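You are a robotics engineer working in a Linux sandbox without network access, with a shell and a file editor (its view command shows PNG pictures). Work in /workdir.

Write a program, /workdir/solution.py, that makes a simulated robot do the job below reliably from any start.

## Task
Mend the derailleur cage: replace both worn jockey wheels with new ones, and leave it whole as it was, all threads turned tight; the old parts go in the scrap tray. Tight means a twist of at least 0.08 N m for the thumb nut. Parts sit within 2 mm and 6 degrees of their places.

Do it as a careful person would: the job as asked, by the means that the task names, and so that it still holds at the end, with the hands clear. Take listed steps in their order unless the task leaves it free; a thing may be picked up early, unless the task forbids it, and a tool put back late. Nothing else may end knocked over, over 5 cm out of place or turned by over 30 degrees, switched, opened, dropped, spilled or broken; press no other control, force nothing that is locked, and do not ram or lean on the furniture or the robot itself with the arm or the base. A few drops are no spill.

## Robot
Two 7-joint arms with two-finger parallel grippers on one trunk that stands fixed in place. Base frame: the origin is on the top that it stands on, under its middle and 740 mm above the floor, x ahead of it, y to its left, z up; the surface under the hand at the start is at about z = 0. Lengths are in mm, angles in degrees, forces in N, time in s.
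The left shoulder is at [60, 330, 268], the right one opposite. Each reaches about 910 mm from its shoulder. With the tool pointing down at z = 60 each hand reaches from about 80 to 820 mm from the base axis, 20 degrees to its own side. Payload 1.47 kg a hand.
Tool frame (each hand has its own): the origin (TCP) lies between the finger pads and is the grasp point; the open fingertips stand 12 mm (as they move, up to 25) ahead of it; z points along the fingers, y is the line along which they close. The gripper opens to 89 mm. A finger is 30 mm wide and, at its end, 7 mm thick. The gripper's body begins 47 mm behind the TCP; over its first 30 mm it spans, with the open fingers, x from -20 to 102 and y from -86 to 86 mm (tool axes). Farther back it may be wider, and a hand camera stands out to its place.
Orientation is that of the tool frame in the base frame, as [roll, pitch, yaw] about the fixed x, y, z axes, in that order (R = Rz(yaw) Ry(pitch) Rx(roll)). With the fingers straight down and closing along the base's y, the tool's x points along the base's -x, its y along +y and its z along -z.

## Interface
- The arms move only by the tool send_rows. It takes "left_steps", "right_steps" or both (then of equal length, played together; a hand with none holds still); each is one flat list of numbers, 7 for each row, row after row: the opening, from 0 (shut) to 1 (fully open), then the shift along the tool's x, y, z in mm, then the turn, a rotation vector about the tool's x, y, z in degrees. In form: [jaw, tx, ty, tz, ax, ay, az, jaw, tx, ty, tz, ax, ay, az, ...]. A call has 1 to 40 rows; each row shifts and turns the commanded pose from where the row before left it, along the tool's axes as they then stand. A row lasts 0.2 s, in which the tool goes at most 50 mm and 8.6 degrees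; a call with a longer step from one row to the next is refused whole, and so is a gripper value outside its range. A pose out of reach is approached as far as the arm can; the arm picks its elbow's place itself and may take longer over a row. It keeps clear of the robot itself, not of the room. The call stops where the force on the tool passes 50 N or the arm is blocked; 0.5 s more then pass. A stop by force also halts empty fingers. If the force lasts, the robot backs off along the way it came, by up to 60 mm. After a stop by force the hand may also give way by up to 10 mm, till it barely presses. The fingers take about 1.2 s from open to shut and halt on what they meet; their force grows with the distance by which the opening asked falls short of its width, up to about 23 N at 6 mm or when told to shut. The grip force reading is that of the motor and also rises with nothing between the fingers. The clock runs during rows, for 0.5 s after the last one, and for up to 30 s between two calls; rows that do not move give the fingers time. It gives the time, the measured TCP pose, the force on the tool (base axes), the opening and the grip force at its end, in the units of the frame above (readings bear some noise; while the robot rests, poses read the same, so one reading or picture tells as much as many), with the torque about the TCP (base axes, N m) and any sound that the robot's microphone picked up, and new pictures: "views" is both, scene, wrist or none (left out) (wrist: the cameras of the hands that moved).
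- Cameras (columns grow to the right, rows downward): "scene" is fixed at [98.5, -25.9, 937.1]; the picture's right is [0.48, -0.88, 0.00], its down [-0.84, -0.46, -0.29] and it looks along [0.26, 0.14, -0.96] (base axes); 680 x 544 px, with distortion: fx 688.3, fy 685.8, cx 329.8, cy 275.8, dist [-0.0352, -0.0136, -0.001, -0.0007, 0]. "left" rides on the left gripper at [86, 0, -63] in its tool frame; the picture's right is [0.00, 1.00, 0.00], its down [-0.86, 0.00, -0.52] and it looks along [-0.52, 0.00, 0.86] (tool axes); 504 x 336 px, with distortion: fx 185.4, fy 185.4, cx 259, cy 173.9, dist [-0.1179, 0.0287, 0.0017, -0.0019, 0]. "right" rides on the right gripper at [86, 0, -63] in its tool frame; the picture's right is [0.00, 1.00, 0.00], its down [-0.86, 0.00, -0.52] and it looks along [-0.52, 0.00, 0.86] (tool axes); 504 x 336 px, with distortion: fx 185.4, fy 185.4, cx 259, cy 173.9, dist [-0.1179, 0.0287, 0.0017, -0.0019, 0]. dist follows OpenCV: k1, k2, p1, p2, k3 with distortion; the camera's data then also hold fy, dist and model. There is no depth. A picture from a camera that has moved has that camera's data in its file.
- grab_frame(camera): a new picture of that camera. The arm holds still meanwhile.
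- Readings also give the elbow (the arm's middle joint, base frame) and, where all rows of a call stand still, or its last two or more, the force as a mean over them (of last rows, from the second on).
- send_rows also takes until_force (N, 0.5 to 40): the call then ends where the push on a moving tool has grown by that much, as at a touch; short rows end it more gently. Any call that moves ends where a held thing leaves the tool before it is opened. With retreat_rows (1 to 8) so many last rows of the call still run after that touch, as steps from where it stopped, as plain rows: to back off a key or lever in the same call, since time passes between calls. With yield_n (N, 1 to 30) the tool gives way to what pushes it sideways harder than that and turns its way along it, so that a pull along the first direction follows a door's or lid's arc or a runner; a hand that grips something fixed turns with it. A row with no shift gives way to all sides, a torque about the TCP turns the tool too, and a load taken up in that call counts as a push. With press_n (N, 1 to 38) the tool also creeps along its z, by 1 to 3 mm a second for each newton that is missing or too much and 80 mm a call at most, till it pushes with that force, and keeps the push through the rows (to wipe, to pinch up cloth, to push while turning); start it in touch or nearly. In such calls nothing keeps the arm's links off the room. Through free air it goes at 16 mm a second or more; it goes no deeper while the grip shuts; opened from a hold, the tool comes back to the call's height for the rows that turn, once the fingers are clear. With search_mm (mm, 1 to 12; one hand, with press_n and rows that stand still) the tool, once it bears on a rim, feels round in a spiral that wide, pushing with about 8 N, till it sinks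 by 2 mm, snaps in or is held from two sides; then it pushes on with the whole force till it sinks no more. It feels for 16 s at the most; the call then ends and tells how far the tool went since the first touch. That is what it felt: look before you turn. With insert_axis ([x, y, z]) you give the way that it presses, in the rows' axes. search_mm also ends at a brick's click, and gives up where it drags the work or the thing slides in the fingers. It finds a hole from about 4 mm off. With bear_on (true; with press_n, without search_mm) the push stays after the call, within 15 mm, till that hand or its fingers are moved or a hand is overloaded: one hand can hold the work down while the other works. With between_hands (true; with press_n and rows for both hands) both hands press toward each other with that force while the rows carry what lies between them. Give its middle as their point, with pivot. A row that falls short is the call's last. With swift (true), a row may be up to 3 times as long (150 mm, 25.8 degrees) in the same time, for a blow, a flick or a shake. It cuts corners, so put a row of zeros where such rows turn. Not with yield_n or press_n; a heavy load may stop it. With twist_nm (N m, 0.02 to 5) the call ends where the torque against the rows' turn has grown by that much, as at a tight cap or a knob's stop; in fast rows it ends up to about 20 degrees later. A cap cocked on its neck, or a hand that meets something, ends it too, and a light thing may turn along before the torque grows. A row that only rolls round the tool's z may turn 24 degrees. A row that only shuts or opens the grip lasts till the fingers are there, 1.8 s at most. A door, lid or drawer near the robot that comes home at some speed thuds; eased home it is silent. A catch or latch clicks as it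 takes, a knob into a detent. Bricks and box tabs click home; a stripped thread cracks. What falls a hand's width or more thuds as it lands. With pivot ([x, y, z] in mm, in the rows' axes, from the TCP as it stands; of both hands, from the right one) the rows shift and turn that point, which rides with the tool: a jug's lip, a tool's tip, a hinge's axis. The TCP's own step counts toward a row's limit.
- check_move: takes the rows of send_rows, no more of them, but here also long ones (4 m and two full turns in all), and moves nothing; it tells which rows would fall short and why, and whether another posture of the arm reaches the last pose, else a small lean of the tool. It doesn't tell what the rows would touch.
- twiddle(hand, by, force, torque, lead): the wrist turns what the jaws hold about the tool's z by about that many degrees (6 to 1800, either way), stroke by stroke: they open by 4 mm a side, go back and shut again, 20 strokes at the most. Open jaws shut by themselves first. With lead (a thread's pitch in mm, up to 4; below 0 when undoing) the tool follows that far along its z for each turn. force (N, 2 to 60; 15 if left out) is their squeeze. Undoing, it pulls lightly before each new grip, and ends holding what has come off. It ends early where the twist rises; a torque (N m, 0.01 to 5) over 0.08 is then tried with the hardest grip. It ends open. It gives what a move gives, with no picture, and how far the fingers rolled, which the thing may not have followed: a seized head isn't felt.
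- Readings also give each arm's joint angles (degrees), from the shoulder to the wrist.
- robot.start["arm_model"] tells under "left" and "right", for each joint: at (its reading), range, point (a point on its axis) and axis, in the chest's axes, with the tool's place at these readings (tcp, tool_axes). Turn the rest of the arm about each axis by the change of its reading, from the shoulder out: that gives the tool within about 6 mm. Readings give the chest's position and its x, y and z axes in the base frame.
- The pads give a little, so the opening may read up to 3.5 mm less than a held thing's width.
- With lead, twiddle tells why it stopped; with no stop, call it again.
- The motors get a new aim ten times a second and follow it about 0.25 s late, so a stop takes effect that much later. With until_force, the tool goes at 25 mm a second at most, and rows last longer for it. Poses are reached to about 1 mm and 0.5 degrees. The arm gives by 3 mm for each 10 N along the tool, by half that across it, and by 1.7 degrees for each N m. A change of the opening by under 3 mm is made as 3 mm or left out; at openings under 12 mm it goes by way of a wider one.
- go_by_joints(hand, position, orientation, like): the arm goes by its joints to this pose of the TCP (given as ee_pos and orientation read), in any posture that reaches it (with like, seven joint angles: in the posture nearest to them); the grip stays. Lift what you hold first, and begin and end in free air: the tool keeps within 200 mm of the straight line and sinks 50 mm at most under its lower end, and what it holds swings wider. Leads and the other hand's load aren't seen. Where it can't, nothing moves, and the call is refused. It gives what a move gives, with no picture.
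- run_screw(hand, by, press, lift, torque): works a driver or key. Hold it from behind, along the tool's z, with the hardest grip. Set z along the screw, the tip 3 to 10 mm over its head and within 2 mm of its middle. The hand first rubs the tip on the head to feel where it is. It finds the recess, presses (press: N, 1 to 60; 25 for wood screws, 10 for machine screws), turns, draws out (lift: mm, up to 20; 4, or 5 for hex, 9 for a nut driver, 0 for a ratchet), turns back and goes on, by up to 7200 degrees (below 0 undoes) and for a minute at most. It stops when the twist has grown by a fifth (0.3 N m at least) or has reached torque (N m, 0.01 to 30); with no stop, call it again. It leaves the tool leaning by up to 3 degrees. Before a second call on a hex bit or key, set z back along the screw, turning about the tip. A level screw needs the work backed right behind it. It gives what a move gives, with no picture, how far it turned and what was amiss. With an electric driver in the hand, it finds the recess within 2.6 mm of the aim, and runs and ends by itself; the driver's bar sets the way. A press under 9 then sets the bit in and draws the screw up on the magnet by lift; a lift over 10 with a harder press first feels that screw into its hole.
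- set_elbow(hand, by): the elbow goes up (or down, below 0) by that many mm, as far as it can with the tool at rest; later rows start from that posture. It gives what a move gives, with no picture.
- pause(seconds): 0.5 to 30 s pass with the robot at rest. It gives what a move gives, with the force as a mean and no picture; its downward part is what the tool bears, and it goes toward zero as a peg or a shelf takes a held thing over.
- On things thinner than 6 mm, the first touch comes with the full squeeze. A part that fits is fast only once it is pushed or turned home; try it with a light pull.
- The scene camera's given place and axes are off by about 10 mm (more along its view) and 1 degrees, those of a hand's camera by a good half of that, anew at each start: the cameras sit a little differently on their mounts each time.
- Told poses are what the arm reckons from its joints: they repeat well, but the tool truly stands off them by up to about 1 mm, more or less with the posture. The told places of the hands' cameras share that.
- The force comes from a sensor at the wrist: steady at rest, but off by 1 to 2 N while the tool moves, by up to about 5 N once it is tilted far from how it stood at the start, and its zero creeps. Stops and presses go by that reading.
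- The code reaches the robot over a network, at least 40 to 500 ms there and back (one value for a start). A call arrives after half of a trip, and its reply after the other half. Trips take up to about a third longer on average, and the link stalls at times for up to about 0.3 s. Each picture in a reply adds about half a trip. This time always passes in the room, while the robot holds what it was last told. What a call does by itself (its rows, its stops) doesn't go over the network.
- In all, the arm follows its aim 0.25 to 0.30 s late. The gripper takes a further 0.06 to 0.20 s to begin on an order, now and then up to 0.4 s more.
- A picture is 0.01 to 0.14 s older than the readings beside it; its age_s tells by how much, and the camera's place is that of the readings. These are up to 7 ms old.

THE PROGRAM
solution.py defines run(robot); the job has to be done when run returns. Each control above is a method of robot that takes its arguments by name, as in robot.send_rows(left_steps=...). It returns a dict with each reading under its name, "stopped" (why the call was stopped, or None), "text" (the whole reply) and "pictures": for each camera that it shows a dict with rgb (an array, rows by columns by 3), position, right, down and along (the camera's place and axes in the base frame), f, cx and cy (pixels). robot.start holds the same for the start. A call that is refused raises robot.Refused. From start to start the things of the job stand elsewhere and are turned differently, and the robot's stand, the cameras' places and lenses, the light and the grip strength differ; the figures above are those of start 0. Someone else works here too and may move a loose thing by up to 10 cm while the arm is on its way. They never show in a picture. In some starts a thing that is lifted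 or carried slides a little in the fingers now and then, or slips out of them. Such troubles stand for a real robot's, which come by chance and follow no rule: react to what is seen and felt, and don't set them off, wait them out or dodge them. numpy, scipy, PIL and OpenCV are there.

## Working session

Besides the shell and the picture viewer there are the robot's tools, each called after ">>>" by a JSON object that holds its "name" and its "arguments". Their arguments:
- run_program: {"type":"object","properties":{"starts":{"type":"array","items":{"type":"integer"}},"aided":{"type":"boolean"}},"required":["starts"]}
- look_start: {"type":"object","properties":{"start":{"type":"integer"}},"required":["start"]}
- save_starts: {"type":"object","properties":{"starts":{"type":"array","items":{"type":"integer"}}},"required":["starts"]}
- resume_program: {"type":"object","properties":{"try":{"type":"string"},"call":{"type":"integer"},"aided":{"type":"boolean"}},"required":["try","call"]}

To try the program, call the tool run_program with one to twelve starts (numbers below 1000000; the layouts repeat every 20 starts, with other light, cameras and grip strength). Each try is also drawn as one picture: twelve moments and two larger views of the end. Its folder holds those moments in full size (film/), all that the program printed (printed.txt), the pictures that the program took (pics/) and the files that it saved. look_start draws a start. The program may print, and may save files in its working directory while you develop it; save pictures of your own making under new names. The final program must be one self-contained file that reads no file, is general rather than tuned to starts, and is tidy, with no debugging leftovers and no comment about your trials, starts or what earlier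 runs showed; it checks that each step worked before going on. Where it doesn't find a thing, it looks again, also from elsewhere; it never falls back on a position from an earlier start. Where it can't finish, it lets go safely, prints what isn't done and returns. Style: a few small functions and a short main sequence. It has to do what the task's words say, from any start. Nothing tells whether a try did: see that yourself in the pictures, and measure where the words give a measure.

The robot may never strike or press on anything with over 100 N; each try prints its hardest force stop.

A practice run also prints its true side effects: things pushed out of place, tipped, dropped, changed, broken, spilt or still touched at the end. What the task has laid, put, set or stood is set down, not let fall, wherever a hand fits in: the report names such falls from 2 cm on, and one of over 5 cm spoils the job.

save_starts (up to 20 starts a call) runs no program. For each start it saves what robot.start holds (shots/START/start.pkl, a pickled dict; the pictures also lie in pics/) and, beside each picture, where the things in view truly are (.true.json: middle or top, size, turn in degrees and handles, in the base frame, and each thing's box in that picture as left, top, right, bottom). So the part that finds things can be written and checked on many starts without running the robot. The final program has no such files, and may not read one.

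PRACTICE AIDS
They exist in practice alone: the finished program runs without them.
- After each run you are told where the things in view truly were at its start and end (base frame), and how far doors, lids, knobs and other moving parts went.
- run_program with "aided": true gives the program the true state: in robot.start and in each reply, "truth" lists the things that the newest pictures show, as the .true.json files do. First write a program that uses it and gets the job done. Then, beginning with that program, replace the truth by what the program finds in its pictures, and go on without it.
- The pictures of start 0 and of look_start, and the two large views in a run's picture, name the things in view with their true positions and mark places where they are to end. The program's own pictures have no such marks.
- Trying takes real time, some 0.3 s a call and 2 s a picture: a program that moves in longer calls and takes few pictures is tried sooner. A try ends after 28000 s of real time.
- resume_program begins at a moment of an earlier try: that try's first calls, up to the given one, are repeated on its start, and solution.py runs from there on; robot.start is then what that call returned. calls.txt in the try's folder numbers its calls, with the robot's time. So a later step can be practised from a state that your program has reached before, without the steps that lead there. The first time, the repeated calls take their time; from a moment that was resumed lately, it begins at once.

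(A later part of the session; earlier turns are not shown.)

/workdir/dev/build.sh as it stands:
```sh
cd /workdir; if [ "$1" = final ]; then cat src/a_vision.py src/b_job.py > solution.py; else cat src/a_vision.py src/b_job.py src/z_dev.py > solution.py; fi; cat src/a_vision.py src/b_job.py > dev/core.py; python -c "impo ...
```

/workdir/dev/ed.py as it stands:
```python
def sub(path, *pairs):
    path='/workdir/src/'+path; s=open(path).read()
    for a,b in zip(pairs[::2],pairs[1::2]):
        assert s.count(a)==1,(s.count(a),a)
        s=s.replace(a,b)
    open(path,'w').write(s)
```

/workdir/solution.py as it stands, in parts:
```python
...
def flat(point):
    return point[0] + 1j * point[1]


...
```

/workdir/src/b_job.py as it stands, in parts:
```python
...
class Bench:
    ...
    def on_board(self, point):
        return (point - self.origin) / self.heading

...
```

```bash
cd /workdir; wc -l src/*; cat src/a_vision.py
```

```text
  228 src/a_vision.py
  554 src/b_job.py
   94 src/z_dev.py
  876 total
"""Replace both jockey wheels of the derailleur cage with the right hand.

Lengths are in mm and angles in degrees. Points in the table's plane are complex numbers, x + iy.
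A pose is [x, y, z, tilt about x, tilt about y, yaw] of a part's middle.
"""
from contextlib import suppress
from dataclasses import dataclass
from itertools import product
from operator import itemgetter

import cv2
import numpy as np
from scipy.optimize import least_squares
from scipy.spatial.transform import Rotation

BOARD_TOP, STUD_TOP, THREAD_START = 4, 61, 60
PITCH, TIGHT = .8, .12                      # of the thumb nuts, mm and N m
STUDS, PLATE_REST = np.array([-35j, 35j]), 110 - 90j
PARKING = np.array([45 - 120j, -58 + 92j, -5 - 112j, 62 - 35j, 115 + 10j, 60 + 92j])
FIXTURES = [                                # on the board, as bars: one end, other end, half width, top
    (-15 - 65j, -15 + 67j, 16, 9), (15 - 65j, 15 + 67j, 16, 9), (-35j, 35j, 15, 37),
    (65j, 65j, 14, 37), (12 + 60j, 62 + 43j, 15, 32), (62 + 43j, 76 + 20j, 13, 32),
    (92 - 55j, 128 - 55j, 3, 12), (92 - 125j, 128 - 125j, 3, 12),
    *[(stud, stud, 3, STUD_TOP) for stud in STUDS],
    *[(rest, rest, 9, 14) for rest in (-92 - 40j, -92 + 45j, -105 - 120j, -50 - 120j,
                                       -105 + 120j, -45 + 120j, 20 + 120j, 80 + 120j)],
    (205 - 230j, 205 + 230j, 10, 90),
]
FINGER = [(0, 0), (7, 0), (14, 14), (24, 32)]   # a finger's outer side: thickness at a height over its tip
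PLAY = 9                                    # by which the fingers open wider than a part
HOVER = 100                                 # TCP height at which the fingers clear the cage
READY = dict(hand='right', position=[380, 80, 170], orientation=[180, 0, 180], like=[55, 15, 0, 110, 0, 60, -120])
PARKED = dict(hand='left', position=[60, 780, 400], orientation=[180, 0, -90], like=[-150, -7, 55, 93, 6, 91, 175])
SURVEY_SPOTS = [330 + 80j, 330 - 100j, 430 + 80j, 330 + 220j]
CALIBRATION = [                             # yaw, height and shift of the hand
    (0, 200, 10 - 80j), (0, 200, 10 + 80j), (-90, 200, 10), (-180, 200, 10),
    (-180, 110, 35), (-90, 110, 35), (0, 110, 35 + 50j), (0, 110, 35 - 50j)]
CLEAR_FIT = .4                              # share of a part's lines that has to show
COLOUR_FIT = .26                            # what its colour counts on top of that
LEVEL, ON_SIDE = 7, 60                      # tilts up to which a part lies flat, and from which on its side
TRIES = 10


# ---------------------------------------------------------------- shapes of the things

def way(angle):
    return np.exp(1j * np.radians(angle))


def arc(radius, centre=0, start=0, end=360):
    return centre + radius * way(np.linspace(start, end, 40))


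def mirrored(half):
    return np.r_[half, -half]


def rounded_box(corner, radius):
    return mirrored(np.r_[arc(radius, corner.conjugate(), -90, 0), arc(radius, corner, 0, 90)])


def toothed(angles, radii):
    """Outline of a wheel with eleven teeth, from one flank of a tooth."""
    flank = np.array(radii) * way(np.array(angles))
    return np.outer(way(np.arange(11) * 360 / 11), np.r_[flank[::-1].conj(), flank]).ravel()


def trace(corners):
    """Evenly spaced points on a closed line, and the line's direction at each."""
    line = np.append(corners, corners[0])
    length = np.r_[0, np.cumsum(abs(np.diff(line)))]
    at = np.linspace(0, length[-1], max(8, int(length[-1] / 1.5)), endpoint=False)
    along = np.interp(at + .2, length, line) - np.interp(at - .2, length, line)
    return np.interp(at, length, line), along / abs(along)


class Kind:
    """A flat thing: the width at which it is gripped, its height, the turn after which it looks the same,
    its outline, the lines on its top, and a ring of its face with the least and most of its colour."""

    def __init__(self, name, width, height, period, rim, marks, face, tint):
        self.name, self.width, self.height, self.period = name, width, height, period
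        self.radius, self.face, self.tint = abs(rim).max(), face, tint
        lines = [trace(line) for line in [rim, *marks]]
        self.points, self.tangents = np.hstack(lines)
        self.on_rim = np.arange(len(self.points)) < len(lines[0][0])


# Colours are given as red, green over red, and blue over red.
BRASS, STEEL = [(70, .58, 0), (300, .9, .29)], [(80, .82, .7), (300, 1.12, 1.15)]
GRIME, ORANGE = [(35, .72, .55), (170, 1.05, .97)], [(80, .3, 0), (300, .7, .4)]
RED = [(50, .1, .1), (300, .68, .62)]
WHEEL_MARKS = [arc(1.6, 13.4 * way((k + .5) * 360 / 11)) for k in range(11)] + [arc(2.7), arc(8)]
NUT = Kind('thumb nut', 18, 10, 0, arc(9), [arc(2.4)], arc(6), BRASS)
SHIELD = Kind('bearing shield', 22, 4, 0, arc(11), [arc(2.7)], arc(9), STEEL)
PLATE = Kind('cage plate', 20, 3, 180, mirrored(np.r_[20 - 10j, arc(15, 35, -122, 122), 20 + 10j]),
             [mirrored(arc(3.6, 11.7, -90, 90))], mirrored(arc(9, 22)), STEEL)
WORN = Kind('worn wheel', 48.8, 6, 360 / 11, toothed([.8, 7, 16], [24.5, 18, 16.8]), WHEEL_MARKS, arc(10), GRIME)
NEW = Kind('new wheel', 48.8, 6, 360 / 11, toothed([4, 8, 16], [24.4, 19.8, 18.3]), WHEEL_MARKS, arc(10), ORANGE)
TRAY = Kind('scrap tray', 90, 22, 180, rounded_box(62 + 37j, 8), [rounded_box(62 + 37j, 4.7)],
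            rounded_box(57 + 32j, 5), RED)


# ---------------------------------------------------------------- seeing

def flat(point):
    return point[0] + 1j * point[1]


def xyz(point, z):
    return np.stack(np.broadcast_arrays(np.real(point), np.imag(point), z), -1).astype(float)


def axes(poses):
    return Rotation.from_euler('zyx', poses[..., :2:-1], degrees=True).as_matrix()


def tilt(pose):
    return np.degrees(np.arccos(min(abs(axes(pose)[2, 2]), 1)))


def edges(image):
    """Each pixel's edge as a doubled direction of the gradient, of length 1 on a clear edge."""
    down, right = np.gradient(cv2.GaussianBlur(image, (0, 0), 1.1), axis=(0, 1))
    doubled = ((right + 1j * down) ** 2).sum(-1)
    strength = np.sqrt(abs(doubled))
    faint = .015 * (cv2.blur(image, (9, 9)).mean(-1) + 20)
    doubled /= (strength + 1e-6) * (cv2.dilate(strength, np.ones((5, 5))) + faint)
    return np.dstack([doubled.real, doubled.imag]).astype(np.float32)


def sample(image, pixels):
    return cv2.remap(image, np.float32(pixels.real), np.float32(pixels.imag), cv2.INTER_LINEAR)


class View:
    """A picture of the hand camera, enlarged twofold, with the camera's place."""

    def __init__(self, picture, mount):
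        self.picture = picture
        self.rgb = cv2.resize(np.float32(picture['rgb']), None, fx=2, fy=2, interpolation=cv2.INTER_CUBIC)
        self.edges = edges(self.rgb)
        self.remount(mount)

    def remount(self, mount):
        """Correct the told place by a shift and a turn in the camera's own axes."""
        told = np.array([self.picture[axis] for axis in ('right', 'down', 'along')]).T
        self.eye = self.picture['position'] + told @ mount[:3]
        self.axes = told @ Rotation.from_rotvec(mount[3:], degrees=True).as_matrix()
        return self

    def project(self, points):
        lens = self.picture
        k1, k2, p1, p2, k3 = lens['dist']
        seen = (points - self.eye) @ self.axes
        x, y = (np.clip(seen[..., k] / seen[..., 2].clip(1), -3, 3) for k in (0, 1))
        r2 = x * x + y * y
        bulge = 1 + r2 * (k1 + r2 * (k2 + r2 * k3))
        column = lens['cx'] + lens['f'] * (x * bulge + 2 * p1 * x * y + p2 * (r2 + 2 * x * x))
        row = lens['cy'] + lens['fy'] * (y * bulge + 2 * p2 * x * y + p1 * (r2 + 2 * y * y))
        return 2 * (column + 1j * row) + .5 + .5j

    def agreement(self, kind, poses):
        """For each pose, the share of the kind's lines that the picture shows there."""
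        turn, middle = axes(poses), poses[:, None, :3]
        eye = (self.eye - middle) @ turn
        near_side = kind.on_rim & (((flat(eye.T).T - kind.points) / kind.tangents).imag < 0)
        z = kind.height * (.5 - near_side) * np.sign(eye[..., 2])
        pixels, ahead = (self.project(middle + xyz(points, z) @ turn.swapaxes(1, 2))
                         for points in (kind.points, kind.points + .1 * kind.tangents))
        found = sample(self.edges, pixels).view(np.complex64)[..., 0]
        return -(found * np.exp(-2j * np.angle(ahead - pixels))).real.mean(-1)

    def shows_colour(self, kind, pose):
        points = pose[:3] + xyz(kind.face, 0) @ axes(pose).T
        red, green, blue = sample(self.rgb, self.project(points)[None])[0].clip(1).T
        tint = np.c_[red, green / red, blue / red]
        return ((tint > kind.tint[0]) & (tint < kind.tint[1])).all(1).mean() > .5

    def glints(self, earlier, known):
        """Where the picture is brighter than an earlier one from the same place, other than on known parts."""
        gain = (self.rgb / (cv2.dilate(earlier.rgb, np.ones((5, 5))) + 20))[..., :2].min(-1) > 1.2
        gain = np.float32(gain)
        for part in known:
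            outline = self.project(part.pose[:3] + xyz(part.kind.points * 1.3, 0) @ axes(part.pose).T)
            cv2.fillConvexPoly(gain, cv2.convexHull(np.int32([outline.real, outline.imag]).T), 0)
        return gain


def stencil(kind, yaw, grain):
    size = int(kind.radius / grain) + 3
    at = np.round(kind.points * way(yaw) / grain) + size * (1 + 1j)
    out = np.zeros((2 * size + 1, 2 * size + 1), np.complex64)
    np.add.at(out, (at.imag.astype(int), at.real.astype(int)), -(kind.tangents * way(yaw)) ** 2)
    return np.dstack([out.real, out.imag]) / len(at)


def candidates(views, kind, centre, reach, heights, grain, count=1):
    """The level poses round a centre at which the pictures are most like the kind."""
    yaws = np.arange(0, kind.period or 1, np.degrees(2.5 * grain / kind.radius))
    stencils = [stencil(kind, yaw, grain) for yaw in yaws]
    border, inner = len(stencils[0]) // 2, int(reach / grain)
    steps = np.arange(-inner - border, inner + border + 1) * grain
    grid = centre + steps + 1j * steps[:, None]
    best = np.full((2 * inner + 1,) * 2, -1.)
    poses = np.dstack([xyz(grid[border:-border, border:-border], 0), np.zeros(best.shape + (3,))])
    for z in heights:
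        field = sum(edges(sample(view.rgb, view.project(xyz(grid, z + kind.height / 2)))) for view in views)
        for yaw, shape in zip(yaws, stencils):
            score = cv2.matchTemplate(field, shape, cv2.TM_CCORR)
            poses[score > best, 2:] = z, 0, 0, yaw
            best = np.maximum(best, score)
    peaks = best >= cv2.dilate(best, np.ones((15, 15)))
    return poses[peaks][np.argsort(-best[peaks])[:count]]


def refine(views, kind, pose, spread):
    """Shift and turn a pose, by about the spread at first, till it fits best. Gives fit and pose."""
    random = np.random.default_rng(0)
    shape = np.diag(np.array(spread, float))
    for _ in range(14):
        steps = random.standard_normal((200, 6)) @ shape
        fit = np.mean([view.agreement(kind, pose + steps) for view in views], 0)
        good = steps[np.argsort(-fit)[:25]]
        pose = pose + good.mean(0)
        sizes, ways = np.linalg.eigh(good.T @ good / len(good))
        shape = (ways * np.sqrt(sizes.clip(0))).T
    return np.mean([view.agreement(kind, pose[None])[0] for view in views]), pose
```

```bash
cd /workdir; sed -n 1,400p src/b_job.py
```

```text
def calibrate(views, parts):
    """Find how the camera sits on its mount, and the parts' places, from views all round them."""
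    def misses(values):
        places = np.c_[values[6:].reshape(-1, 2), [part.pose[2] for part in parts]]
        miss = np.array([view.remount(values[:6]).project(places[k]) - pixel for view, k, pixel in seen])
        return np.r_[miss.real, miss.imag]

    values = np.r_[np.zeros(6), np.ravel([part.pose[:2] for part in parts])]
    for reach in (22, 4):
        seen = []
        for view, (k, part) in product(views, enumerate(parts)):
            view.remount(values[:6])
            guess = candidates([view], part.kind, flat(part.pose), reach, [part.pose[2]], .7)[0]
            fit, pose = refine([view], part.kind, guess, [1, 1, 0, 0, 0, 2])
            if fit > CLEAR_FIT:
                seen.append((view, k, view.project(pose[:3])))
        if len(seen) < 12:
            return None
        result = least_squares(misses, values, loss='cauchy')
        values = result.x
        for part, place in zip(parts, values[6:].reshape(-1, 2)):
            part.pose[:2] = place
    return values[:6] if np.median(abs(result.fun)) < 1 else None


# ---------------------------------------------------------------- the hand

class Stuck(Exception):
    """The job cannot go on."""


def tool_axes(pose):
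    return axes(pose) * [-1, 1, -1]


def fingertips(opening):
    """How far the fingertips stand ahead of the TCP."""
    return np.interp(opening, [0, 24, 48, 56, 70, 89], [25.4, 25.6, 23.5, 22.3, 19.2, 12.7])


def level(point, z, yaw=0):
    return np.array([np.real(point), np.imag(point), z, 0, 0, yaw], float)


class Hand:
    """One arm. Its poses are zero in angle with the fingers down and the camera on the robot's side."""

    def __init__(self, robot, side):
        self.robot, self.side, self.aim = robot, side, np.zeros(6)
        self.offset = np.zeros(3)           # of places as the camera sees them from places as the arm tells them
        self.read(robot.start)
        self.aim, self.opening = self.pose.copy(), 89

    def read(self, reply):
        told = Rotation.from_euler('xyz', reply[f'{self.side}_orientation'], degrees=True).as_matrix()
        yaw, pitch, roll = Rotation.from_matrix(told * [-1, 1, -1]).as_euler('zyx', degrees=True)
        self.pose = np.r_[reply[f'{self.side}_ee_pos'] + self.offset, roll, pitch, (yaw + 250) % 360 - 250]
        self.width, self.joints = reply[f'{self.side}_width'], reply[f'{self.side}_joint angles']
        miss = self.pose - self.aim
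        self.aim = self.aim + np.where(abs(miss) > 1, miss, miss / 4)
        return reply

    def follow(self, poses, step=40, **options):
        """Move through the poses. Tells whether the hand got to the last one unhindered."""
        path = [self.aim]
        for pose in poses:
            change = pose - path[-1]
            count = int(max(np.linalg.norm(change[:3]) / step, np.linalg.norm(change[3:]) / 8)) + 1
            path += list(np.linspace(path[-1], pose, count + 1)[1:])
        for first in range(0, len(path) - 1, 40):
            rows = []
            for here, self.aim in zip(path[first:first + 40], path[first + 1:]):
                turn = Rotation.from_matrix(tool_axes(here).T @ tool_axes(self.aim))
                rows += [self.opening / 89, *(self.aim - here)[:3] @ tool_axes(here), *turn.as_rotvec(degrees=True)]
            if self.read(self.robot.send_rows(**{f'{self.side}_steps': list(map(float, rows))}, **options))['stopped']:
                return False
        return abs(self.pose - path[-1]).max() < 4

    def to_height(self, z, **options):
        return self.follow([np.r_[self.aim[:2], z, self.aim[3:]]], **options)

    def lower(self, z, gently=10):
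        """Go down to z, the last stretch slowly. Tells whether the tool met something first."""
        if self.aim[2] > z + gently + 3 and not self.to_height(z + gently, step=5, until_force=5):
            return True
        return not self.to_height(z, step=1.5, until_force=3)

    def jaws(self, opening):
        self.opening = opening
        self.follow([self.aim] * 3)

    def twiddle(self, by, force, **options):
        reply = self.robot.twiddle(hand=self.side, by=by, force=force, lead=PITCH * np.sign(by), **options)
        self.read(reply)
        self.aim = self.pose.copy()
        self.opening = 0 if reply[f'{self.side}_finger_force'] > 5 else self.width
        return reply['text']

    def stands_at(self, point):
        """Learn from a place that the hand is known to be at."""
        shift = xyz(point - flat(self.pose), 0) * .6
        for place in (self.offset, self.pose[:3], self.aim[:3]):
            place += shift

    def take_posture(self, posture):
        self.to_height(max(self.aim[2], posture['position'][2] - 20))
        with suppress(self.robot.Refused):
            self.read(self.robot.go_by_joints(**posture))

    def tidy_posture(self):
        """Unwind the wrist, and swing the elbow back out if it has crept toward the trunk."""
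        if abs(self.joints[2]) > 15 or not -185 < self.aim[5] < 5:
            self.take_posture(READY)

    def travel(self, pose, opening):
        """Go to a pose with empty fingers, above everything on the board. Tells whether the hand got there."""
        if self.aim[2] < HOVER - 5:
            self.to_height(HOVER)
        self.opening = opening
        if self.follow([pose]):
            return True
        self.take_posture(READY)
        return self.follow([pose])


# ---------------------------------------------------------------- the bench

@dataclass(eq=False)
class Part:
    kind: Kind
    pose: np.ndarray
    home: np.ndarray = None
    bad_yaws: tuple = ()

    def top(self):
        return self.pose[2] + self.kind.height / 2 + self.kind.radius * np.sin(np.radians(tilt(self.pose)))

    def obstacles(self):
        middle, heading, top = flat(self.pose), way(self.pose[5]), self.top()
        if self.kind is TRAY:
            corners = middle + heading * mirrored(np.array([67 - 42j, 67 + 42j]))
            return [(a, b, 3, top) for a, b in zip(corners, np.roll(corners, 1))]
        if self.kind is PLATE:
            a, b = middle + heading * STUDS * 1j
            return [(a, b, 10, top), (a, a, 15, top), (b, b, 15, top)]
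        return [(middle, middle, self.kind.radius, top)]


class Bench:
    """Where everything is. Board points count from the cage's middle, with the new wheels toward -x."""

    def __init__(self, origin, heading):
        self.origin, self.heading, self.parts = origin, heading, []
        self.grip_yaw = (np.angle(heading, deg=True) + 90) % 180 - 180

    def at(self, point):
        return self.origin + self.heading * point

    def on_board(self, point):
        return (point - self.origin) / self.heading

    def look_yaws(self, point):
        """The hand's yaws for looking at a point that keep it off the leaflet."""
        return [yaw for yaw in (0, -180) if self.on_board(point + 55 * way(yaw)).real < 175] or [-180]

    def on_stud(self, pose):
        return abs(self.at(STUDS) - flat(pose)).min() < 4 and pose[2] > 40

    def may_be(self, part, pose):
        """Tell whether a part can lie at a pose: in this job's space, resting, and not where a known thing is."""
        kind = part.kind
        gaps, tops = self.gaps(np.array(flat(pose)), part)
        rests = -3 < pose[2] < max([BOARD_TOP, *tops[gaps < kind.radius]]) + kind.radius + 4
        taken = any(abs(flat(other.pose - pose)) < 6
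                    and abs(other.pose[2] - pose[2]) < .3 * (kind.height + other.kind.height)
                    for other in self.parts if other is not part and kind.radius - 3 < other.kind.radius < 60)
        return kind is TRAY or (abs(self.on_board(flat(pose)).imag) < 300 and rests and not taken
                                and (kind is NUT or tilt(pose) < ON_SIDE))

    def gaps(self, points, but):
        """The gap from each point to each obstacle other than one part, and the obstacles' tops."""
        fixed = [(self.at(a), self.at(b), radius, top) for a, b, radius, top in FIXTURES]
        loose = [obstacle for part in self.parts if part is not but for obstacle in part.obstacles()]
        a, b, radius, top = np.array(fixed + loose).T
        off, span = points[..., None] - a, b - a + 1e-6
        return abs(off - span * (off / span).real.clip(0, 1)) - radius.real, top.real

    def best_grip(self, part, pose):
        """The hand's yaw with the most room for the fingers round a part at a pose, and that room."""
        if part.kind is PLATE:
            yaws = pose[5:]
        elif tilt(pose) > LEVEL:
            yaws = np.angle(flat(axes(pose)[:, 2]), deg=True) + np.array([0, -15, 15, -30, 30])
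        else:
            yaws = self.grip_yaw + np.arange(0, 180, 7.5)
        thick, above = np.repeat(FINGER, 5, 0).T
        finger = np.tile(np.linspace(-15, 15, 5), len(FINGER)) + 1j * (part.kind.width / 2 + PLAY / 2 + thick)
        gaps, tops = self.gaps(flat(pose) + np.outer(way(yaws), mirrored(finger)), part)
        tips = pose[2] - part.kind.height / 2 + (2 if part.kind is NUT else -2)
        room = np.where(tops > tips + np.tile(above, 2)[:, None], gaps, 5).min((1, 2)).clip(max=5)
        room -= abs(way(yaws - yaws[0]).imag) + 6 * sum(abs(way(yaws - yaw).imag) < .4 for yaw in part.bad_yaws)
        return yaws[room.argmax()] % 180 - 180, room.max()

    def free_spots(self, part):
        """Places to lay a part aside, as poses, the best first."""
        if part.kind is PLATE:
            yield level(self.at(PLATE_REST), 12 + PLATE.height / 2, self.grip_yaw)
        room = self.gaps(self.at(PARKING), part)[0].min(-1).clip(max=part.kind.radius + 10)
        for spot in PARKING[np.argsort(-room, kind='stable')[:3]]:
            yield level(self.at(spot), BOARD_TOP + part.kind.height / 2, self.grip_yaw)

    def way_out(self, part):
        """A clear way to shift a part to where the fingers have room; along its axis if it lies on its side."""
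        def worth(shift):
            spine, _, radius, _ = np.array(part.obstacles()).T
            gaps, _ = self.gaps(shift * np.linspace(.4, 1, 3)[:, None] + spine, part)
            pose = level(flat(part.pose) + shift, BOARD_TOP + part.kind.height / 2, part.pose[5])
            return (gaps.min(-1) - radius.real).min(-1).clip(max=3).mean() + self.best_grip(part, pose)[1]

        if tilt(part.pose) > ON_SIDE:
            return max(20 * flat(axes(part.pose)[:, 2]) * np.array([1, -1]), key=worth)
        return max(np.outer([20, 35, 50], way(np.arange(0, 360, 15))).ravel(), key=worth)


# ---------------------------------------------------------------- the work

class Mechanic:
    def __init__(self, robot):
        self.robot, self.hand, self.mount = robot, Hand(robot, 'right'), np.zeros(6)
        self.held, self.hang = None, 0

    def view_from(self, pose):
        self.hand.travel(pose, 89)
        return View(self.robot.grab_frame(camera='right')['pictures']['right'], self.mount)

    def look(self, point, z, yaw):
        """Two views down on a point from side by side."""
        shifts = 75 - z / 5 + np.array([-1j, 1j]) * (20 + z / 6)
        return [self.view_from(level(point + way(yaw) * shift, z, yaw)) for shift in shifts]

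    def look_round(self):
        self.hand.take_posture(READY)
        return [self.view_from(pose) for pose in self.round]

    def survey(self):
        """Find the cage, the new wheels and the tray, and fit the camera's mount on them."""
        for spot in SURVEY_SPOTS:
            view = self.view_from(level(spot, 270) + [0, 0, 0, 0, 25, 0])
            middle = flat(view.eye) - 30
            plate = max(candidates([view], PLATE, middle, 230, [52.5], 1.2, 6), key=lambda pose: cage_fit(view, pose))
            if cage_fit(view, plate) < CLEAR_FIT:
                continue
            nuts = [Part(NUT, level(flat(plate) + way(plate[5] - 90) * stud, 59)) for stud in STUDS]
            self.new = [Part(NEW, pose) for pose in candidates([view], NEW, flat(plate), 170, [15], 1, 2)]
            self.tray = Part(TRAY, candidates([view], TRAY, flat(plate), 330, [11], 2.5)[0])
            wheels = np.mean([flat(wheel.pose) for wheel in self.new])
            middle = (flat(plate) + wheels) / 2
            self.round = [level(middle + way(yaw) * ahead, z, yaw) for yaw, z, ahead in CALIBRATION]
            self.first_views = self.look_round()
            mount = calibrate(self.first_views, [Part(PLATE, plate), *nuts, *self.new])
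            if mount is not None:
                self.mount = mount
                return self.take_stock(*[flat(nut.pose) for nut in nuts], wheels)
        raise Stuck('the cage was not found')

    def take_stock(self, stud, other_stud, wheels):
        heading = 1j * (stud - other_stud) / abs(stud - other_stud)
        self.bench = Bench((stud + other_stud) / 2, heading * np.sign(((stud - wheels) / heading).real))

        def pair(kind, z):
            return [Part(kind, level(point, z), level(point, z)) for point in self.bench.at(STUDS)]

        self.nuts, self.shields, self.worn = pair(NUT, 59), pair(SHIELD, 49), pair(WORN, 44)
        home = level(self.bench.origin, 52.5, self.bench.grip_yaw)
        self.plate = Part(PLATE, home.copy(), home)
        self.new.sort(key=lambda wheel: self.bench.on_board(flat(wheel.pose)).imag)
        for new, worn in zip(self.new, self.worn):
            new.home = worn.home
        self.bench.parts = [self.plate, self.tray, *self.nuts, *self.shields, *self.worn, *self.new, *pair(SHIELD, 39)]

    def detect(self, part, views, point, reach, heights, grain):
        """What looks like a part round a point and is no other known thing, as scores and poses, the best first."""
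        kind, found = part.kind, []
        heights = [kind.height / 2] if kind is TRAY else heights
        for rough in candidates(views, kind, point, reach, heights, max(grain, kind.radius / 70), 2 + reach // 12):
            on_side = [(rough + [0, 0, 0, 90, turn, 0], 12) for turn in (-60, 0, 60) if kind is NUT]
            for start, lean in [(rough, 0)] + ([] if self.bench.on_stud(rough) else [(rough, 12), *on_side]):
                fit, pose = refine(views, kind, start, [1, 1, 2, lean, lean, 2])
                fit += COLOUR_FIT * any(view.shows_colour(kind, pose) for view in views) - .005 * lean
                if self.bench.may_be(part, pose):
                    found.append((fit, pose))
        return sorted(found, key=itemgetter(0), reverse=True)

    def spot(self, part):
        """Find a small part, however it lies, by its glint where there was none at first. Tells whether it did."""
        views, steps = self.look_round(), np.arange(-220, 221)
        grid = self.bench.at(steps + 1j * steps[:, None])
        known = [other for other in self.bench.parts if other not in (part, self.tray)]
        glint = cv2.blur(np.mean([sample(view.glints(first, known), view.project(xyz(grid, 16)))
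                                  for view, first in zip(views, self.first_views)], 0), (15, 15))
        middle = level(grid.flat[glint.argmax()], 15)
        starts = [middle] + [middle + [0, 0, 0, 90, turn, 0] for turn in range(-75, 90, 30)]
        fit, pose = max((refine(views, part.kind, start, [3, 3, 4, 15, 15, 0]) for start in starts), key=itemgetter(0))
        self.spotted = glint.max(), flat(middle), fit, pose
        if glint.max() < .12 or fit < .3:
            return False
        part.pose = pose
        return tilt(pose) > 40 or self.inspect(part, pose)

    def guesses(self, part):
        """Whatever looks like a part from higher up, round about where it was last."""
        tried = [part.pose]
        for offset in (0, -130j, 130j, -110, 70):
            point = flat(part.pose) + self.bench.heading * offset
            views = self.look(point, 190 + part.kind.radius, self.bench.look_yaws(point)[0])
            for fit, pose in self.detect(part, views, point, 120, np.arange(5, 68, 5), .9)[:4]:
                if fit > .5 and all(np.linalg.norm(pose[:3] - other[:3]) > 8 for other in tried):
                    tried.append(pose)
                    yield pose

    def inspect(self, part, guess):
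        """Look closely for a part near a pose. Tells whether it is there, and notes how."""
        for yaw in self.bench.look_yaws(flat(guess)):
            views = self.look(flat(guess), max(HOVER, 2 * part.kind.radius), yaw)
            found = self.detect(part, views, flat(guess), 15, guess[2] + np.arange(-9, 10, 3), .5)
            if found and found[0][0] > CLEAR_FIT + COLOUR_FIT:
                part.pose = found[0][1]
                return True
        return False

    def locate(self, part):
        """Note a part's pose, wherever it has got to."""
        self.hand.tidy_posture()
        if not (self.inspect(part, part.pose) or part.kind in (NUT, SHIELD) and self.spot(part)
                or any(self.inspect(part, guess) for guess in self.guesses(part))):
            raise Stuck(f'a {part.kind.name} was not found')

    def holds(self):
        """Tell whether a part is still in the fingers; if it is gone, it is sought under the hand."""
        if self.held:
            self.held.pose[:2] = self.hand.pose[:2]
            if self.hand.width < self.held.kind.width - 3:
                self.hand.jaws(0)
            if self.hand.width < 2:
                self.held = None
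        return self.held is not None

    def straddle(self, part):
        """Put the open fingers down on both sides of a part. Tells whether they got there."""
        kind, hand = part.kind, self.hand
        bottom = part.pose[2] - kind.height / 2
        tips = bottom + 2 if self.is_threaded(part) else bottom - 3
        yaw, _ = self.bench.best_grip(part, part.pose)
        if not hand.travel(level(flat(part.pose), HOVER + 5, yaw), kind.width + PLAY):
            return False
        if hand.lower(tips + fingertips(hand.opening), gently=kind.height + 6):
            touched = hand.pose[2] - fingertips(hand.opening)
            if touched > max(part.pose[2], BOARD_TOP + 1) + 1:
                part.bad_yaws += (yaw,)
                return False
            if touched > bottom - 1.5:
                bottom = touched
            hand.to_height(touched + fingertips(kind.width) + (2 if kind is NUT else 0))
        self.hang = hand.pose[2] - bottom
        return True

    def unscrew(self, nut):
        for _ in range(6):
            if 'come off' in self.hand.twiddle(-1200, 30):
                return True
            self.hand.stands_at(flat(nut.home))
        return False

    def pick(self, part):
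        """Grip a part, turn it off its stud if need be, and lift it a little. Tells whether it came free."""
        hand = self.hand
        if not self.straddle(part) or self.is_threaded(part) and not self.unscrew(part):
            return False
        hand.jaws(0)
        z = hand.aim[2]
        if abs(hand.width - part.kind.width) < 3 and hand.to_height(z + 25, step=5, until_force=20):
            self.held = part
        else:
            hand.to_height(z, step=5, until_force=5)
            hand.jaws(part.kind.width + PLAY)
        return self.holds()

    def drag(self, part):
        """Draw a part into the open under the shut fingers. One that stands on its side is toppled that way."""
        hand, shift = self.hand, self.bench.way_out(part)
        middle, top = fingertips(0) + np.array([part.pose[2], part.top()])
        for ahead in (3, 13):
            over = level(flat(part.pose) + ahead * shift / abs(shift), HOVER, np.angle(shift, deg=True) % 180 - 180)
            if hand.travel(over, 0) and hand.lower(middle - 5, gently=22) and hand.pose[2] < top + 7:
                hand.follow([hand.aim + level(shift, 0)], step=2, press_n=4)
                part.pose = part.pose + level(shift * .8, 0)
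                return
```

```bash
cd /workdir; sed -n '401,$p' src/b_job.py
```

```text
    def carry(self, point, yaw):
        """Take the held part over a point, as low as the things on the way allow. Tells whether it arrived."""
        hand = self.hand
        line = np.linspace(flat(hand.aim), point, int(abs(point - flat(hand.aim)) / 20) + 2)
        gaps, tops = self.bench.gaps(line, self.held)
        heights = np.where((gaps < self.held.kind.radius + 35) & (tops < 80), tops, 0).max(-1).clip(22) + 36
        hand.to_height(max(heights[0], hand.aim[2]), step=15)
        if not self.holds():
            return False
        yaws = np.linspace(hand.aim[5], yaw, len(line))
        arrived = hand.follow([level(*pose) for pose in zip(line, heights, yaws)][1:], step=25)
        return self.holds() and arrived

    def release(self, pose):
        self.held.pose, self.held.bad_yaws = pose.copy(), ()
        self.hand.jaws(self.hand.width + 5)
        self.held = None
        self.hand.to_height(HOVER)

    def lay(self, pose, yaw):
        """Set the held part down at a pose. Tells whether it got there."""
        part = self.held
        floor = pose[2] - part.kind.height / 2
        if not self.carry(flat(pose), yaw):
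            return False
        self.hand.lower(floor + self.hang - 5, gently=14)
        if not self.holds() or self.hand.pose[2] > floor + self.hang + 12 + tilt(part.pose) / 3:
            return False
        self.release(pose)
        return True

    def lay_aside(self, part):
        for pose in self.bench.free_spots(part):
            if not self.holds() or self.lay(pose, self.bench.best_grip(part, pose)[0]):
                return True
        raise Stuck(f'there is no free place for a {part.kind.name}')

    def lay_in_tray(self, part):
        ends = flat(self.tray.pose) + way(self.tray.pose[5]) * np.array([-30, 30])
        other = next(wheel for wheel in self.worn if wheel is not part)
        end = ends[abs(ends - flat(other.pose)).argmax()]
        yaw = min(self.tray.pose[5] % 180 + np.array([0, -180]), key=lambda yaw: abs(yaw + 65))
        return self.lay(level(end, 6), yaw)

    def seat(self, part):
        """Slip the held part over its stud, feeling for it if need be. Tells whether it went on."""
        hand, nut = self.hand, part.kind is NUT
        bottom = THREAD_START if nut else part.home[2] - part.kind.height / 2
        seated = bottom + self.hang
        if not self.carry(flat(part.home), self.bench.best_grip(part, part.home)[0]):
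            return False
        hand.lower(seated - 5, gently=STUD_TOP + 8 - bottom)
        for search in (3, 6):
            if self.holds() and hand.pose[2] > seated + (1 if nut else 3):
                hand.follow([hand.aim] * 2, press_n=5, search_mm=search)
        if not self.holds() or hand.pose[2] > seated + 3:
            return False
        if nut:
            hand.twiddle(360, 20)
        self.release(part.home + [0, 0, 4 * nut, 0, 0, 0])
        return True

    def is_threaded(self, part):
        return part.kind is NUT and self.bench.on_stud(part.pose)

    def is_aside(self, part):
        return part.pose[2] < 20 and tilt(part.pose) < LEVEL and abs(flat(part.pose) - self.bench.origin) > 50

    def is_scrapped(self, part):
        self.locate(self.tray)
        inside = flat(part.pose - self.tray.pose) / way(self.tray.pose[5])
        return abs(inside.real) < 50 and abs(inside.imag) < 25 and part.pose[2] < 18

    def is_home(self, part):
        off = part.pose - part.home
        turned = part.kind is PLATE and abs(way(off[5]).imag) > .07
        high = 8 if part.kind is NUT else 3.5
        return abs(flat(off)) < 4 and -4 < off[2] < high and tilt(part.pose) < LEVEL and not turned

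    def bring(self, part, is_there, put):
        """Pick and put a part until it is seen to be there. What sits badly in the fingers is laid aside first."""
        missed_at = np.inf
        for _ in range(TRIES):
            self.locate(part)
            if is_there(part):
                return
            if tilt(part.pose) > ON_SIDE or part.pose[2] < 41 and abs(flat(part.pose) - missed_at) < 10:
                self.drag(part)
                missed_at = np.inf
            elif not self.pick(part):
                missed_at = flat(part.pose)
            elif not (tilt(part.pose) < LEVEL and put(part)):
                self.lay_aside(part)
        raise Stuck(f'a {part.kind.name} could not be put in place')

    def take_off(self, part):
        self.bring(part, self.is_aside, self.lay_aside)

    def scrap(self, wheel):
        self.bring(wheel, self.is_scrapped, self.lay_in_tray)

    def put_on(self, part):
        self.bring(part, self.is_home, self.seat)

    def screw_on(self, nut):
        for _ in range(3):
            self.put_on(nut)
            if self.straddle(nut) and any('torque' in self.hand.twiddle(1800, 20, torque=TIGHT) for _ in range(5)):
                self.hand.jaws(NUT.width + PLAY)
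                self.locate(nut)
                if self.is_home(nut) and nut.pose[2] < nut.home[2] + 3:
                    return
        raise Stuck('a thumb nut would not turn tight')

    def withdraw(self):
        """Set down whatever is held and take the hand clear."""
        if self.holds():
            self.hand.lower(fingertips(self.hand.width))
            self.release(self.held.pose)
        self.hand.to_height(max(self.hand.aim[2], 200))


def cage_fit(view, plate):
    """How much a pose of the plate looks like the cage, with a nut on each end."""
    fit, plate = refine([view], PLATE, plate, [1, 1, 5, 0, 0, 2])
    ends = [level(flat(plate) + way(plate[5] - 90) * stud, plate[2] + 6.5) for stud in STUDS]
    return (fit + np.mean([refine([view], NUT, end, [1, 1, 0, 0, 0, 0])[0] for end in ends])) / 2


def park_left_arm(robot):
    left = Hand(robot, 'left')
    left.follow([np.r_[left.aim[:2], max(left.aim[2], 340), left.aim[3:]], level(280 + 500j, 380)])
    left.take_posture(PARKED)


def run(robot):
    job, undone = Mechanic(robot), 'the whole job'
    try:
        park_left_arm(robot)
        job.survey()
        steps = [('open the cage', job.take_off, [*job.nuts, job.plate, *job.shields]),
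                 ('scrap the worn wheels', job.scrap, job.worn),
                 ('fit the new wheels', job.put_on, job.new),
                 ('close the cage', job.put_on, [*job.shields, job.plate]),
                 ('tighten the nuts', job.screw_on, job.nuts),
                 ('check the scrap tray', job.scrap, job.worn)]
        for k, (_, do, parts) in enumerate(steps):
            undone = ', '.join(name for name, *_ in steps[k:])
            for part in parts:
                do(part)
        print('The cage is mended.')
    except (Stuck, robot.Refused) as trouble:
        print(f'Stopped: {trouble}. Not done: {undone}.')
    job.withdraw()
```

```bash
cd /workdir; cat src/z_dev.py; cat dev/ed.py
```

```text
# ======================= dev wrapper (not in the final file)
import pickle, time, traceback, zlib
np.set_printoptions(precision=1, suppress=True, linewidth=200)
TRUE = {'thumb nut': 'thumb nut', 'bearing shield': 'bearing shield', 'cage plate': 'cage plate', 'worn wheel': 'worn jockey wheel', 'new wheel': 'new jockey wheel', 'scrap tray': 'scrap tray'}
class Spy:
    def __init__(s, robot):
        s.robot, s.start, s.Refused = robot, robot.start, robot.Refused
        s.f = open('moves.txt', 'w'); s.n = 0; s.pics = []; s.truth = robot.start.get('truth'); s.meas = []; s.spots = []; s.clock = 0; s.note = []
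        s.drop_in = None; s.pending = False; s.rng = np.random.default_rng(0 if RESUME else zlib.crc32(robot.start['pictures']['scene']['rgb'].tobytes()))
    def arm(s, job):
        if s.rng.random() < INJECT * (job.held.kind.name in INJECT_KINDS): s.drop_in = int(s.rng.random() < .85); s.drop_w = job.held.kind.width + 10
    def say(s, *a, loud=False):
        print(*a, file=s.f, flush=True)
        if loud: print(s.n, *a)
    def __getattr__(s, name):
        def call(**k):
            if name == 'send_rows' and s.drop_in is not None and 'right_steps' in k:
                s.drop_in -= 1
                if s.drop_in < 0:
                    s.drop_in = None; rows = np.reshape(k['right_steps'], (-1, 7)); cut = s.rng.integers(len(rows)); rows[cut:, 0] = s.drop_w / 89
                    s.robot.send_rows(right_steps=rows[:cut + 3].ravel().tolist()); r = s.robot.send_rows(right_steps=[0.] * 21); s.n += 2
                    r['stopped'] = 'injected'; s.pending = True; return r
            r = getattr(s.robot, name)(**k); s.n += 1
            if name == 'grab_frame':
                s.truth = r.get('truth'); s.pics.append(dict(n=s.n, pic=r['pictures']['right'], truth=s.truth)); return r
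            s.clock = r['clock']
            extra = [l for l in r['text'].split('\n') if not l.startswith(('left_', 'right_', 'chest', 'clock', 'right joints', 'left joints'))]
            s.say('   ', s.n, name[:4], {a: b for a, b in k.items() if a in ('until_force', 'search_mm', 'by')} or '', np.array(r['right_ee_pos']), 'yaw %.1f' % ((r['right_orientation'][2] + 180 + 250) % 360 - 250), 'F', np.array(r['right_force']), 'w', r['right_width'], 'J3', r['right_joint angles'][2], 't', r['clock'], [e[:230] for e in extra] or '')
            return r
        return call
def nearest(truth, kind, p):
    c = [t for t in truth or [] if t['name'] == TRUE[kind.name] and 'centre' in t]
    return min(c, key=lambda t: np.linalg.norm(np.array(t['centre']) - p[:3])) if c else None
def brief(t): return t and (t['centre'], t['yaw'], t['tilt'])
def wrap(name, after=None, before=None):
    f = getattr(Mechanic, name)
    def g(self, *a):
        if before: before(self, *a)
        r = f(self, *a)
        if after: after(self, r, *a)
        return r
    setattr(Mechanic, name, g)
def _detected(job, found, part, views, point, reach, heights, grain):
    s = job.robot; r = found[0][1].copy() if found and found[0][0] > CLEAR_FIT + COLOUR_FIT else None
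    guess = level(point, np.median(heights)); t = nearest(s.truth, part.kind, guess if r is None else r)
    s.meas.append(dict(i=len(s.pics) - 2, kind=part.kind.name, guess=guess, pose=r, true=t, mount=job.mount, reach=reach, fit=found[0][0] if found else 0))
    odd = r is not None and t and (np.linalg.norm(r[:3] - t['centre']) > 4 or abs(np.hypot(*r[3:5]) - t['tilt']) > 8)
    s.say('  measure' if reach < 20 else '  WIDE', part.kind.name, 'guess', guess[:3], '->', '%.2f' % found[0][0] if found else '', found[0][1] if found else None, 'true', brief(t), loud=bool(odd) and reach < 20)
def _carried(job, r, point, yaw):
    s = job.robot
    if not r:
        s.say('  LOST', 'injected' if s.pending else 'REAL', 'at', (job.hand.pose[:3] - xyz(job.bench.origin, 0)).round(), 'w', job.hand.width, loud=not s.pending); s.pending = False
    elif s.truth is not None and HELD_PICS:
        s.grab_frame(camera='right'); t = nearest(s.truth, job.held.kind, job.hand.pose - [0, 0, 24, 0, 0, 0])
        if t:
            d = (np.array(t['centre']) - job.hand.pose[:3]) @ tool_axes(job.hand.pose) - [0, 0, job.hang - job.held.kind.height / 2]
            s.pics[-1].update(held=job.held.kind.name, hand=job.hand.pose.copy(), hang=job.hang, mount=job.mount)
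            s.say('  in hand', job.held.kind.name, d, 'tilt', t['tilt'], 'yaw', t['yaw'], loud=bool(np.linalg.norm(d) > 3 or t['tilt'] > 2))
HELD_PICS = False; INJECT = 0; INJECT_KINDS = list(TRUE)
wrap('detect', _detected); wrap('carry', _carried, before=lambda job, *a: job.robot.arm(job))
wrap('bring', before=lambda job, part, a, b: job.robot.say('BRING', part.kind.name, b.__name__))
wrap('pick', lambda job, r, part: job.robot.say('  pick', part.kind.name, r, 'hang %.1f' % job.hang, 'w', job.hand.width, loud=not r))
wrap('seat', lambda job, r, part: job.robot.say('  seat', part.kind.name, r))
wrap('lay', lambda job, r, pose, yaw: job.robot.say('  lay', pose[:3], r))
wrap('survey', lambda job, r: job.robot.say('mount', job.mount, 'origin', np.round(job.bench.origin, 1), 'yaw %.1f' % job.bench.grip_yaw, 'tray', job.tray.pose))
wrap('drag', before=lambda job, part: job.robot.say('  DRAG', part.kind.name, part.pose, np.round(job.bench.way_out(part)), loud=True))
def _spotted(job, r, part):
    s = job.robot; g, point, fit, pose = job.spotted; i = s.spot_i
    T = [t for p in s.pics[i:i + 8] for t in p['truth'] or [] if t['name'] == TRUE[part.kind.name] and not any(o is not part and np.linalg.norm(o.pose[:3] - t['centre']) < 5 for o in job.bench.parts)]
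    s.spots.append(dict(i=i, kind=part.kind.name, true=T[0] if T else None, mount=job.mount, origin=job.bench.origin, heading=job.bench.heading, known=[(o.kind.name, o.pose.copy()) for o in job.bench.parts if o not in (part, job.tray)]))
    s.say('  SPOT', part.kind.name, r, '%.2f' % g, np.round(point), '%.2f' % fit, pose[:3], 'tilt %.0f' % tilt(pose), 'true', brief(T[0]) if T else None, loud=True)
wrap('spot', _spotted, before=lambda job, part: setattr(job.robot, 'spot_i', len(job.robot.pics)))
OFF = []
def resumed(s):
    job = Mechanic(s); job.mount = np.array(RESUME['mount']); o = RESUME['origin']
    job.new = [Part(NEW, level(o - 92 - 40j, 15)), Part(NEW, level(o - 92 + 45j, 15))]; job.tray = Part(TRAY, level(o - 35 - 228j, 11)); job.take_stock(o + 35j, o - 35j, o - 92)
    if 'log' in RESUME:
        P = [p['pic'] for p in pickle.load(open(f"/workdir/runs/{RESUME['log']}/log.pkl", 'rb'))['pics'][1:9]]
        job.first_views = [View(p, job.mount) for p in P]; job.round = []
        for p, (yaw, _, _) in zip(P, CALIBRATION):
            d, a = np.array(p['down']), np.array(p['along']); job.round.append(np.r_[np.array(p['position']) - 86 * (-.857 * d - .516 * a) + 63 * (-.516 * d + .857 * a), 0, 0, yaw])
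    try: exec(RESUME['do'], dict(globals(), job=job))
    finally: job.withdraw()
RESUME = {'mount': [4.596, 1.519, -6.022, -0.09, 0.57, -0.357], 'origin': (330.3+159j), 'log': '030_start7', 'do': 'job.nuts[0].pose=level(375+40j,9); job.nuts[1].pose=level(272+252j,9); job.plate.pose=level(440+70j,13.5,90); job.shields[0].pose=level(329.7+125j,6); job.shields[1].pose=level(409+147j,6); job.worn[0].pose=level(265-68j,7); job.worn[1].pose=level(325-68j,7); job.new[0].pose=job.new[0].home.copy(); job.new[1].pose=job.new[1].home.copy(); job.put_on(job.shields[0])'}
wrap('withdraw', lambda job, r: OFF.append(job.hand.offset))
_run = run
def run(robot):
    s = Spy(robot); t0 = time.process_time()
    try: (resumed if RESUME else _run)(s)
    except Exception: traceback.print_exc(limit=-3, file=__import__('sys').stdout)
    s.say('offset', OFF[-1:]); print('clock %.0f cpu %.0f calls %d' % (s.clock, time.process_time() - t0, s.n))
    pickle.dump(dict(pics=s.pics, meas=s.meas, spots=s.spots), open('log.pkl', 'wb'))
def sub(path, *pairs):
    path='/workdir/src/'+path; s=open(path).read()
    for a,b in zip(pairs[::2],pairs[1::2]):
        assert s.count(a)==1,(s.count(a),a)
        s=s.replace(a,b)
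    open(path,'w').write(s)
```

```bash
cd /workdir; ls runs | tail -12; d=$(ls -d runs/035*); echo $d; ls $d; head -c 5000 $d/moves.txt
```

```text
029_start0
030_start2
030_start3
030_start6
030_start7
030_start8
030_start9
031_start9
032_start8
033_start202
034_start202
035_start7
runs/035_start7
calls.txt
film
film.png
log.pkl
moves.txt
pics
printed.txt
solution.py
BRING bearing shield g
    1 send  [385.3  89.5 101.1] yaw 0.0 F [0.4 0.1 0.1] w 88.8 J3 5.6 t 1044.4 
    3 send  [384.9 161.7 100. ] yaw -0.1 F [0.4 0.  0. ] w 88.8 J3 7.0 t 1046.5 
  measure bearing shield guess [329.7 125.    6. ] -> 0.68 [344.1 107.5  -2.6  -0.    0.    6.9] true None
    5 send  [344.1 107.2 105. ] yaw -67.8 F [ 0.  -0.4 -0.1] w 30.5 J3 -4.2 t 1050.7 
    6 send {'until_force': 5} [344.2 106.6  71.6] yaw -67.6 F [ 0.2 -0.2  1.4] w 30.5 J3 -3.5 t 1053.4 ["stopped in row 9 (right hand): the force on the tool changed by as much as was asked; the commanded pose now lies on the row's line, as far along as the tool got"]
  pick bearing shield False hang 0.0 w 30.5
    7 send  [343.9 106.5  99.2] yaw -67.6 F [ 0.2  0.1 -0.2] w 30.5 J3 -3.4 t 1054.5 
    8 send  [399.2  70.7  99.6] yaw 0.1 F [ 0.2 -0.2 -0.1] w 88.8 J3 6.2 t 1057.3 
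    10 send  [398.7 144.1  99.6] yaw -0.1 F [ 0.3 -0.3  0. ] w 88.8 J3 5.1 t 1059.4 
  measure bearing shield guess [344.1 107.5  -2.6] -> 0.71 [338.3 114.9   0.6   0.   -0.    4.3] true None
  DRAG bearing shield [338.3 114.9   0.6   0.   -0.    4.3] (50+0j)
    12 send  [342.2 114.2 100.1] yaw -180.0 F [0.1 0.  0. ] w 0.0 J3 -24.5 t 1066.7 
    13 send {'until_force': 5} [341.8 114.   71.4] yaw -179.8 F [ 0.3 -0.3  1. ] w 0.0 J3 -23.0 t 1069.2 ["stopped in row 8 (right hand): the force on the tool changed by as much as was asked; the commanded pose now lies on the row's line, as far along as the tool got"]
    14 send  [341.2 114.5  99.7] yaw -179.7 F [ 0.3 -0.4  0. ] w 0.0 J3 -23.7 t 1070.4 
    15 send  [351.6 115.  100. ] yaw -179.7 F [0.3 0.1 0. ] w 0.0 J3 -23.7 t 1071.6 
    16 send {'until_force': 5} [351.7 115.2  71.5] yaw -179.7 F [ 0.2 -0.5  1.4] w 0.0 J3 -22.2 t 1074.2 ["stopped in row 8 (right hand): the force on the tool changed by as much as was asked; the commanded pose now lies on the row's line, as far along as the tool got"]
    17 send  [351.3 115.  149.9] yaw -179.8 F [ 0.3 -0.1  0.4] w 0.0 J3 -23.7 t 1075.7 
    18 go_b  [379.7  80.1 170. ] yaw 0.0 F [ 0.1 -0.1  0. ] w 0.0 J3 0.7 t 1080.3 
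    19 send  [394.   78.  100.7] yaw 0.0 F [0.7 0.2 0.5] w 47.5 J3 0.9 t 1081.7 
    21 send  [393.5 151.5 100.1] yaw -0.1 F [0.4 0.  0. ] w 88.8 J3 2.8 t 1083.8 
  measure bearing shield guess [338.3 114.9   0.6] -> 0.72 [339.8 112.4   1.5   0.    0.   -0.2] true None
    23 send  [339.6 112.1 104.5] yaw -37.3 F [ 0.4 -0.1  0. ] w 30.5 J3 -1.5 t 1087.5 
    24 send {'until_force': 5} [340.3 112.6  71.7] yaw -37.2 F [ 0.1 -0.3  1.3] w 30.5 J3 -0.9 t 1090.3 ["stopped in row 9 (right hand): the force on the tool changed by as much as was asked; the commanded pose now lies on the row's line, as far along as the tool got"]
  pick bearing shield False hang 0.0 w 30.5
    25 send  [339.9 112.3 100.1] yaw -37.2 F [ 0.3 -0.2  0.2] w 30.5 J3 -0.6 t 1091.6 
    26 send  [394.8  75.9  99.7] yaw 0.0 F [ 0.5  0.  -0.1] w 88.8 J3 3.8 t 1093.5 
    28 send  [394.9 149.6  99.7] yaw -0.2 F [ 0.2 -0.2 -0.6] w 88.8 J3 3.2 t 1095.7 
  measure bearing shield guess [339.8 112.4   1.5] -> 0.75 [339.6 112.6  -2.3  -0.    0.    4.3] true None
  DRAG bearing shield [339.6 112.6  -2.3  -0.    0.    4.3] (50+0j)
    30 send  [342.2 111.9  99.2] yaw -179.9 F [-0.2  0.  -0.2] w 0.0 J3 -26.9 t 1103.2 
    31 send {'until_force': 5} [342.5 112.5  71.3] yaw -179.9 F [ 0.2 -0.7  1.6] w 0.0 J3 -25.2 t 1105.7 ["stopped in row 8 (right hand): the force on the tool changed by as much as was asked; the commanded pose now lies on the row's line, as far along as the tool got"]
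    32 send  [342.1 112.3  99.4] yaw -179.9 F [ 0.2  0.1 -0.1] w 0.0 J3 -26.1 t 1106.9 
    33 send  [352.8 112.5  99.5] yaw -180.0 F [ 0.4 -0.2  0.2] w 0.0 J3 -25.9 t 1108.2 
    34 send {'until_force': 5} [352.9 113.2  71.5] yaw -179.9 F [ 0.4 -0.7  1.2] w 0.0 J3 -24.3 t 1110.7 ["stopped in row 8 (right hand): the force on the tool changed by as much as was asked; the commanded pose now lies on the row's line, as far along as the tool got"]
    35 send  [352.5 111.7 149. ] yaw -179.9 F [ 0.1  0.2 -0.1] w 0.0 J3 -26.1 t 1112.1 
    36 go_b  [379.4  80.1 170.1] yaw 0.1 F [ 0.4 -0.1 -0.2] w 0.0 J3 -1.1 t 1116.7 
    37 send  [394.8  76.4  99.9] yaw 0.1 F [ 0.2 -0.2  0. ] w 54.8 J3 -0.7 t 1118.1 
    39 send  [395.  150.  100.2] yaw 0.1 F [0.5 0.3 0.4] w 88.8 J3 1.3 t 1120.1 
  measure bearing shield guess [339.6 112.6  -2.3] -> 0.75 [339.2 113.2   0.    0.    0.    1.2] true None
    41 send  [339.8 113.1 104.7] yaw -7.5 F [ 0.5 -0.1  0. ] w 30.8 J3 1.4 t 1123.5 
    42 send {'until_force': 5} [340.1 113.5  72. ] yaw -7.5 F [ 0.2 -0.2  0.6] w 30.8 J3 1.9 t 1126.3 ["stopped in row 9 (right hand): the force on the tool changed by as much as was asked; the commanded pose now lies on the row's line, as far along as the tool got"]
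  pick bearing shield False hang 0.0 w 30.8
    43 send  [339.4 112.5  99.9] yaw -7.5 F [ 0.4 -0.1 -0.2] w 30.8 J3 2.3 t 1127.5 
    44 send  [394.8  76.1  99.9] yaw -0.1 F [ 0.4 -0.1  0.2] w 88.8 J3 2.0 
```

```bash
cd /workdir/dev; python - <<'E'
import ed
ed.sub('b_job.py',
'''        """Tell whether a part can lie at a pose: in this job's space, resting, and not where a known thing is."""''',
'''        """Tell whether a part can be seen at a pose: in this job's space, resting, not in or under a known thing."""''',
'''        taken = any(abs(flat(other.pose - pose)) < 6
''','''        covered = (tops[gaps < 0] > pose[2] + 20).any()
        taken = any(abs(flat(other.pose - pose)) < 6
''',
'''abs(self.on_board(flat(pose)).imag) < 300 and rests and not taken
                                and (kind''','''abs(self.on_board(flat(pose)).imag) < 300 and rests and not (covered or taken)
                                and (kind''')
E
bash build.sh; grep -n "^RESUME" ../solution.py | cut -c1-200
```

```text
869:RESUME = {'mount': [4.596, 1.519, -6.022, -0.09, 0.57, -0.357], 'origin': (330.3+159j), 'log': '030_start7', 'do': 'job.nuts[0].pose=level(375+40j,9); job.nuts[1].pose=level(272+252j,9); job.plate
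```

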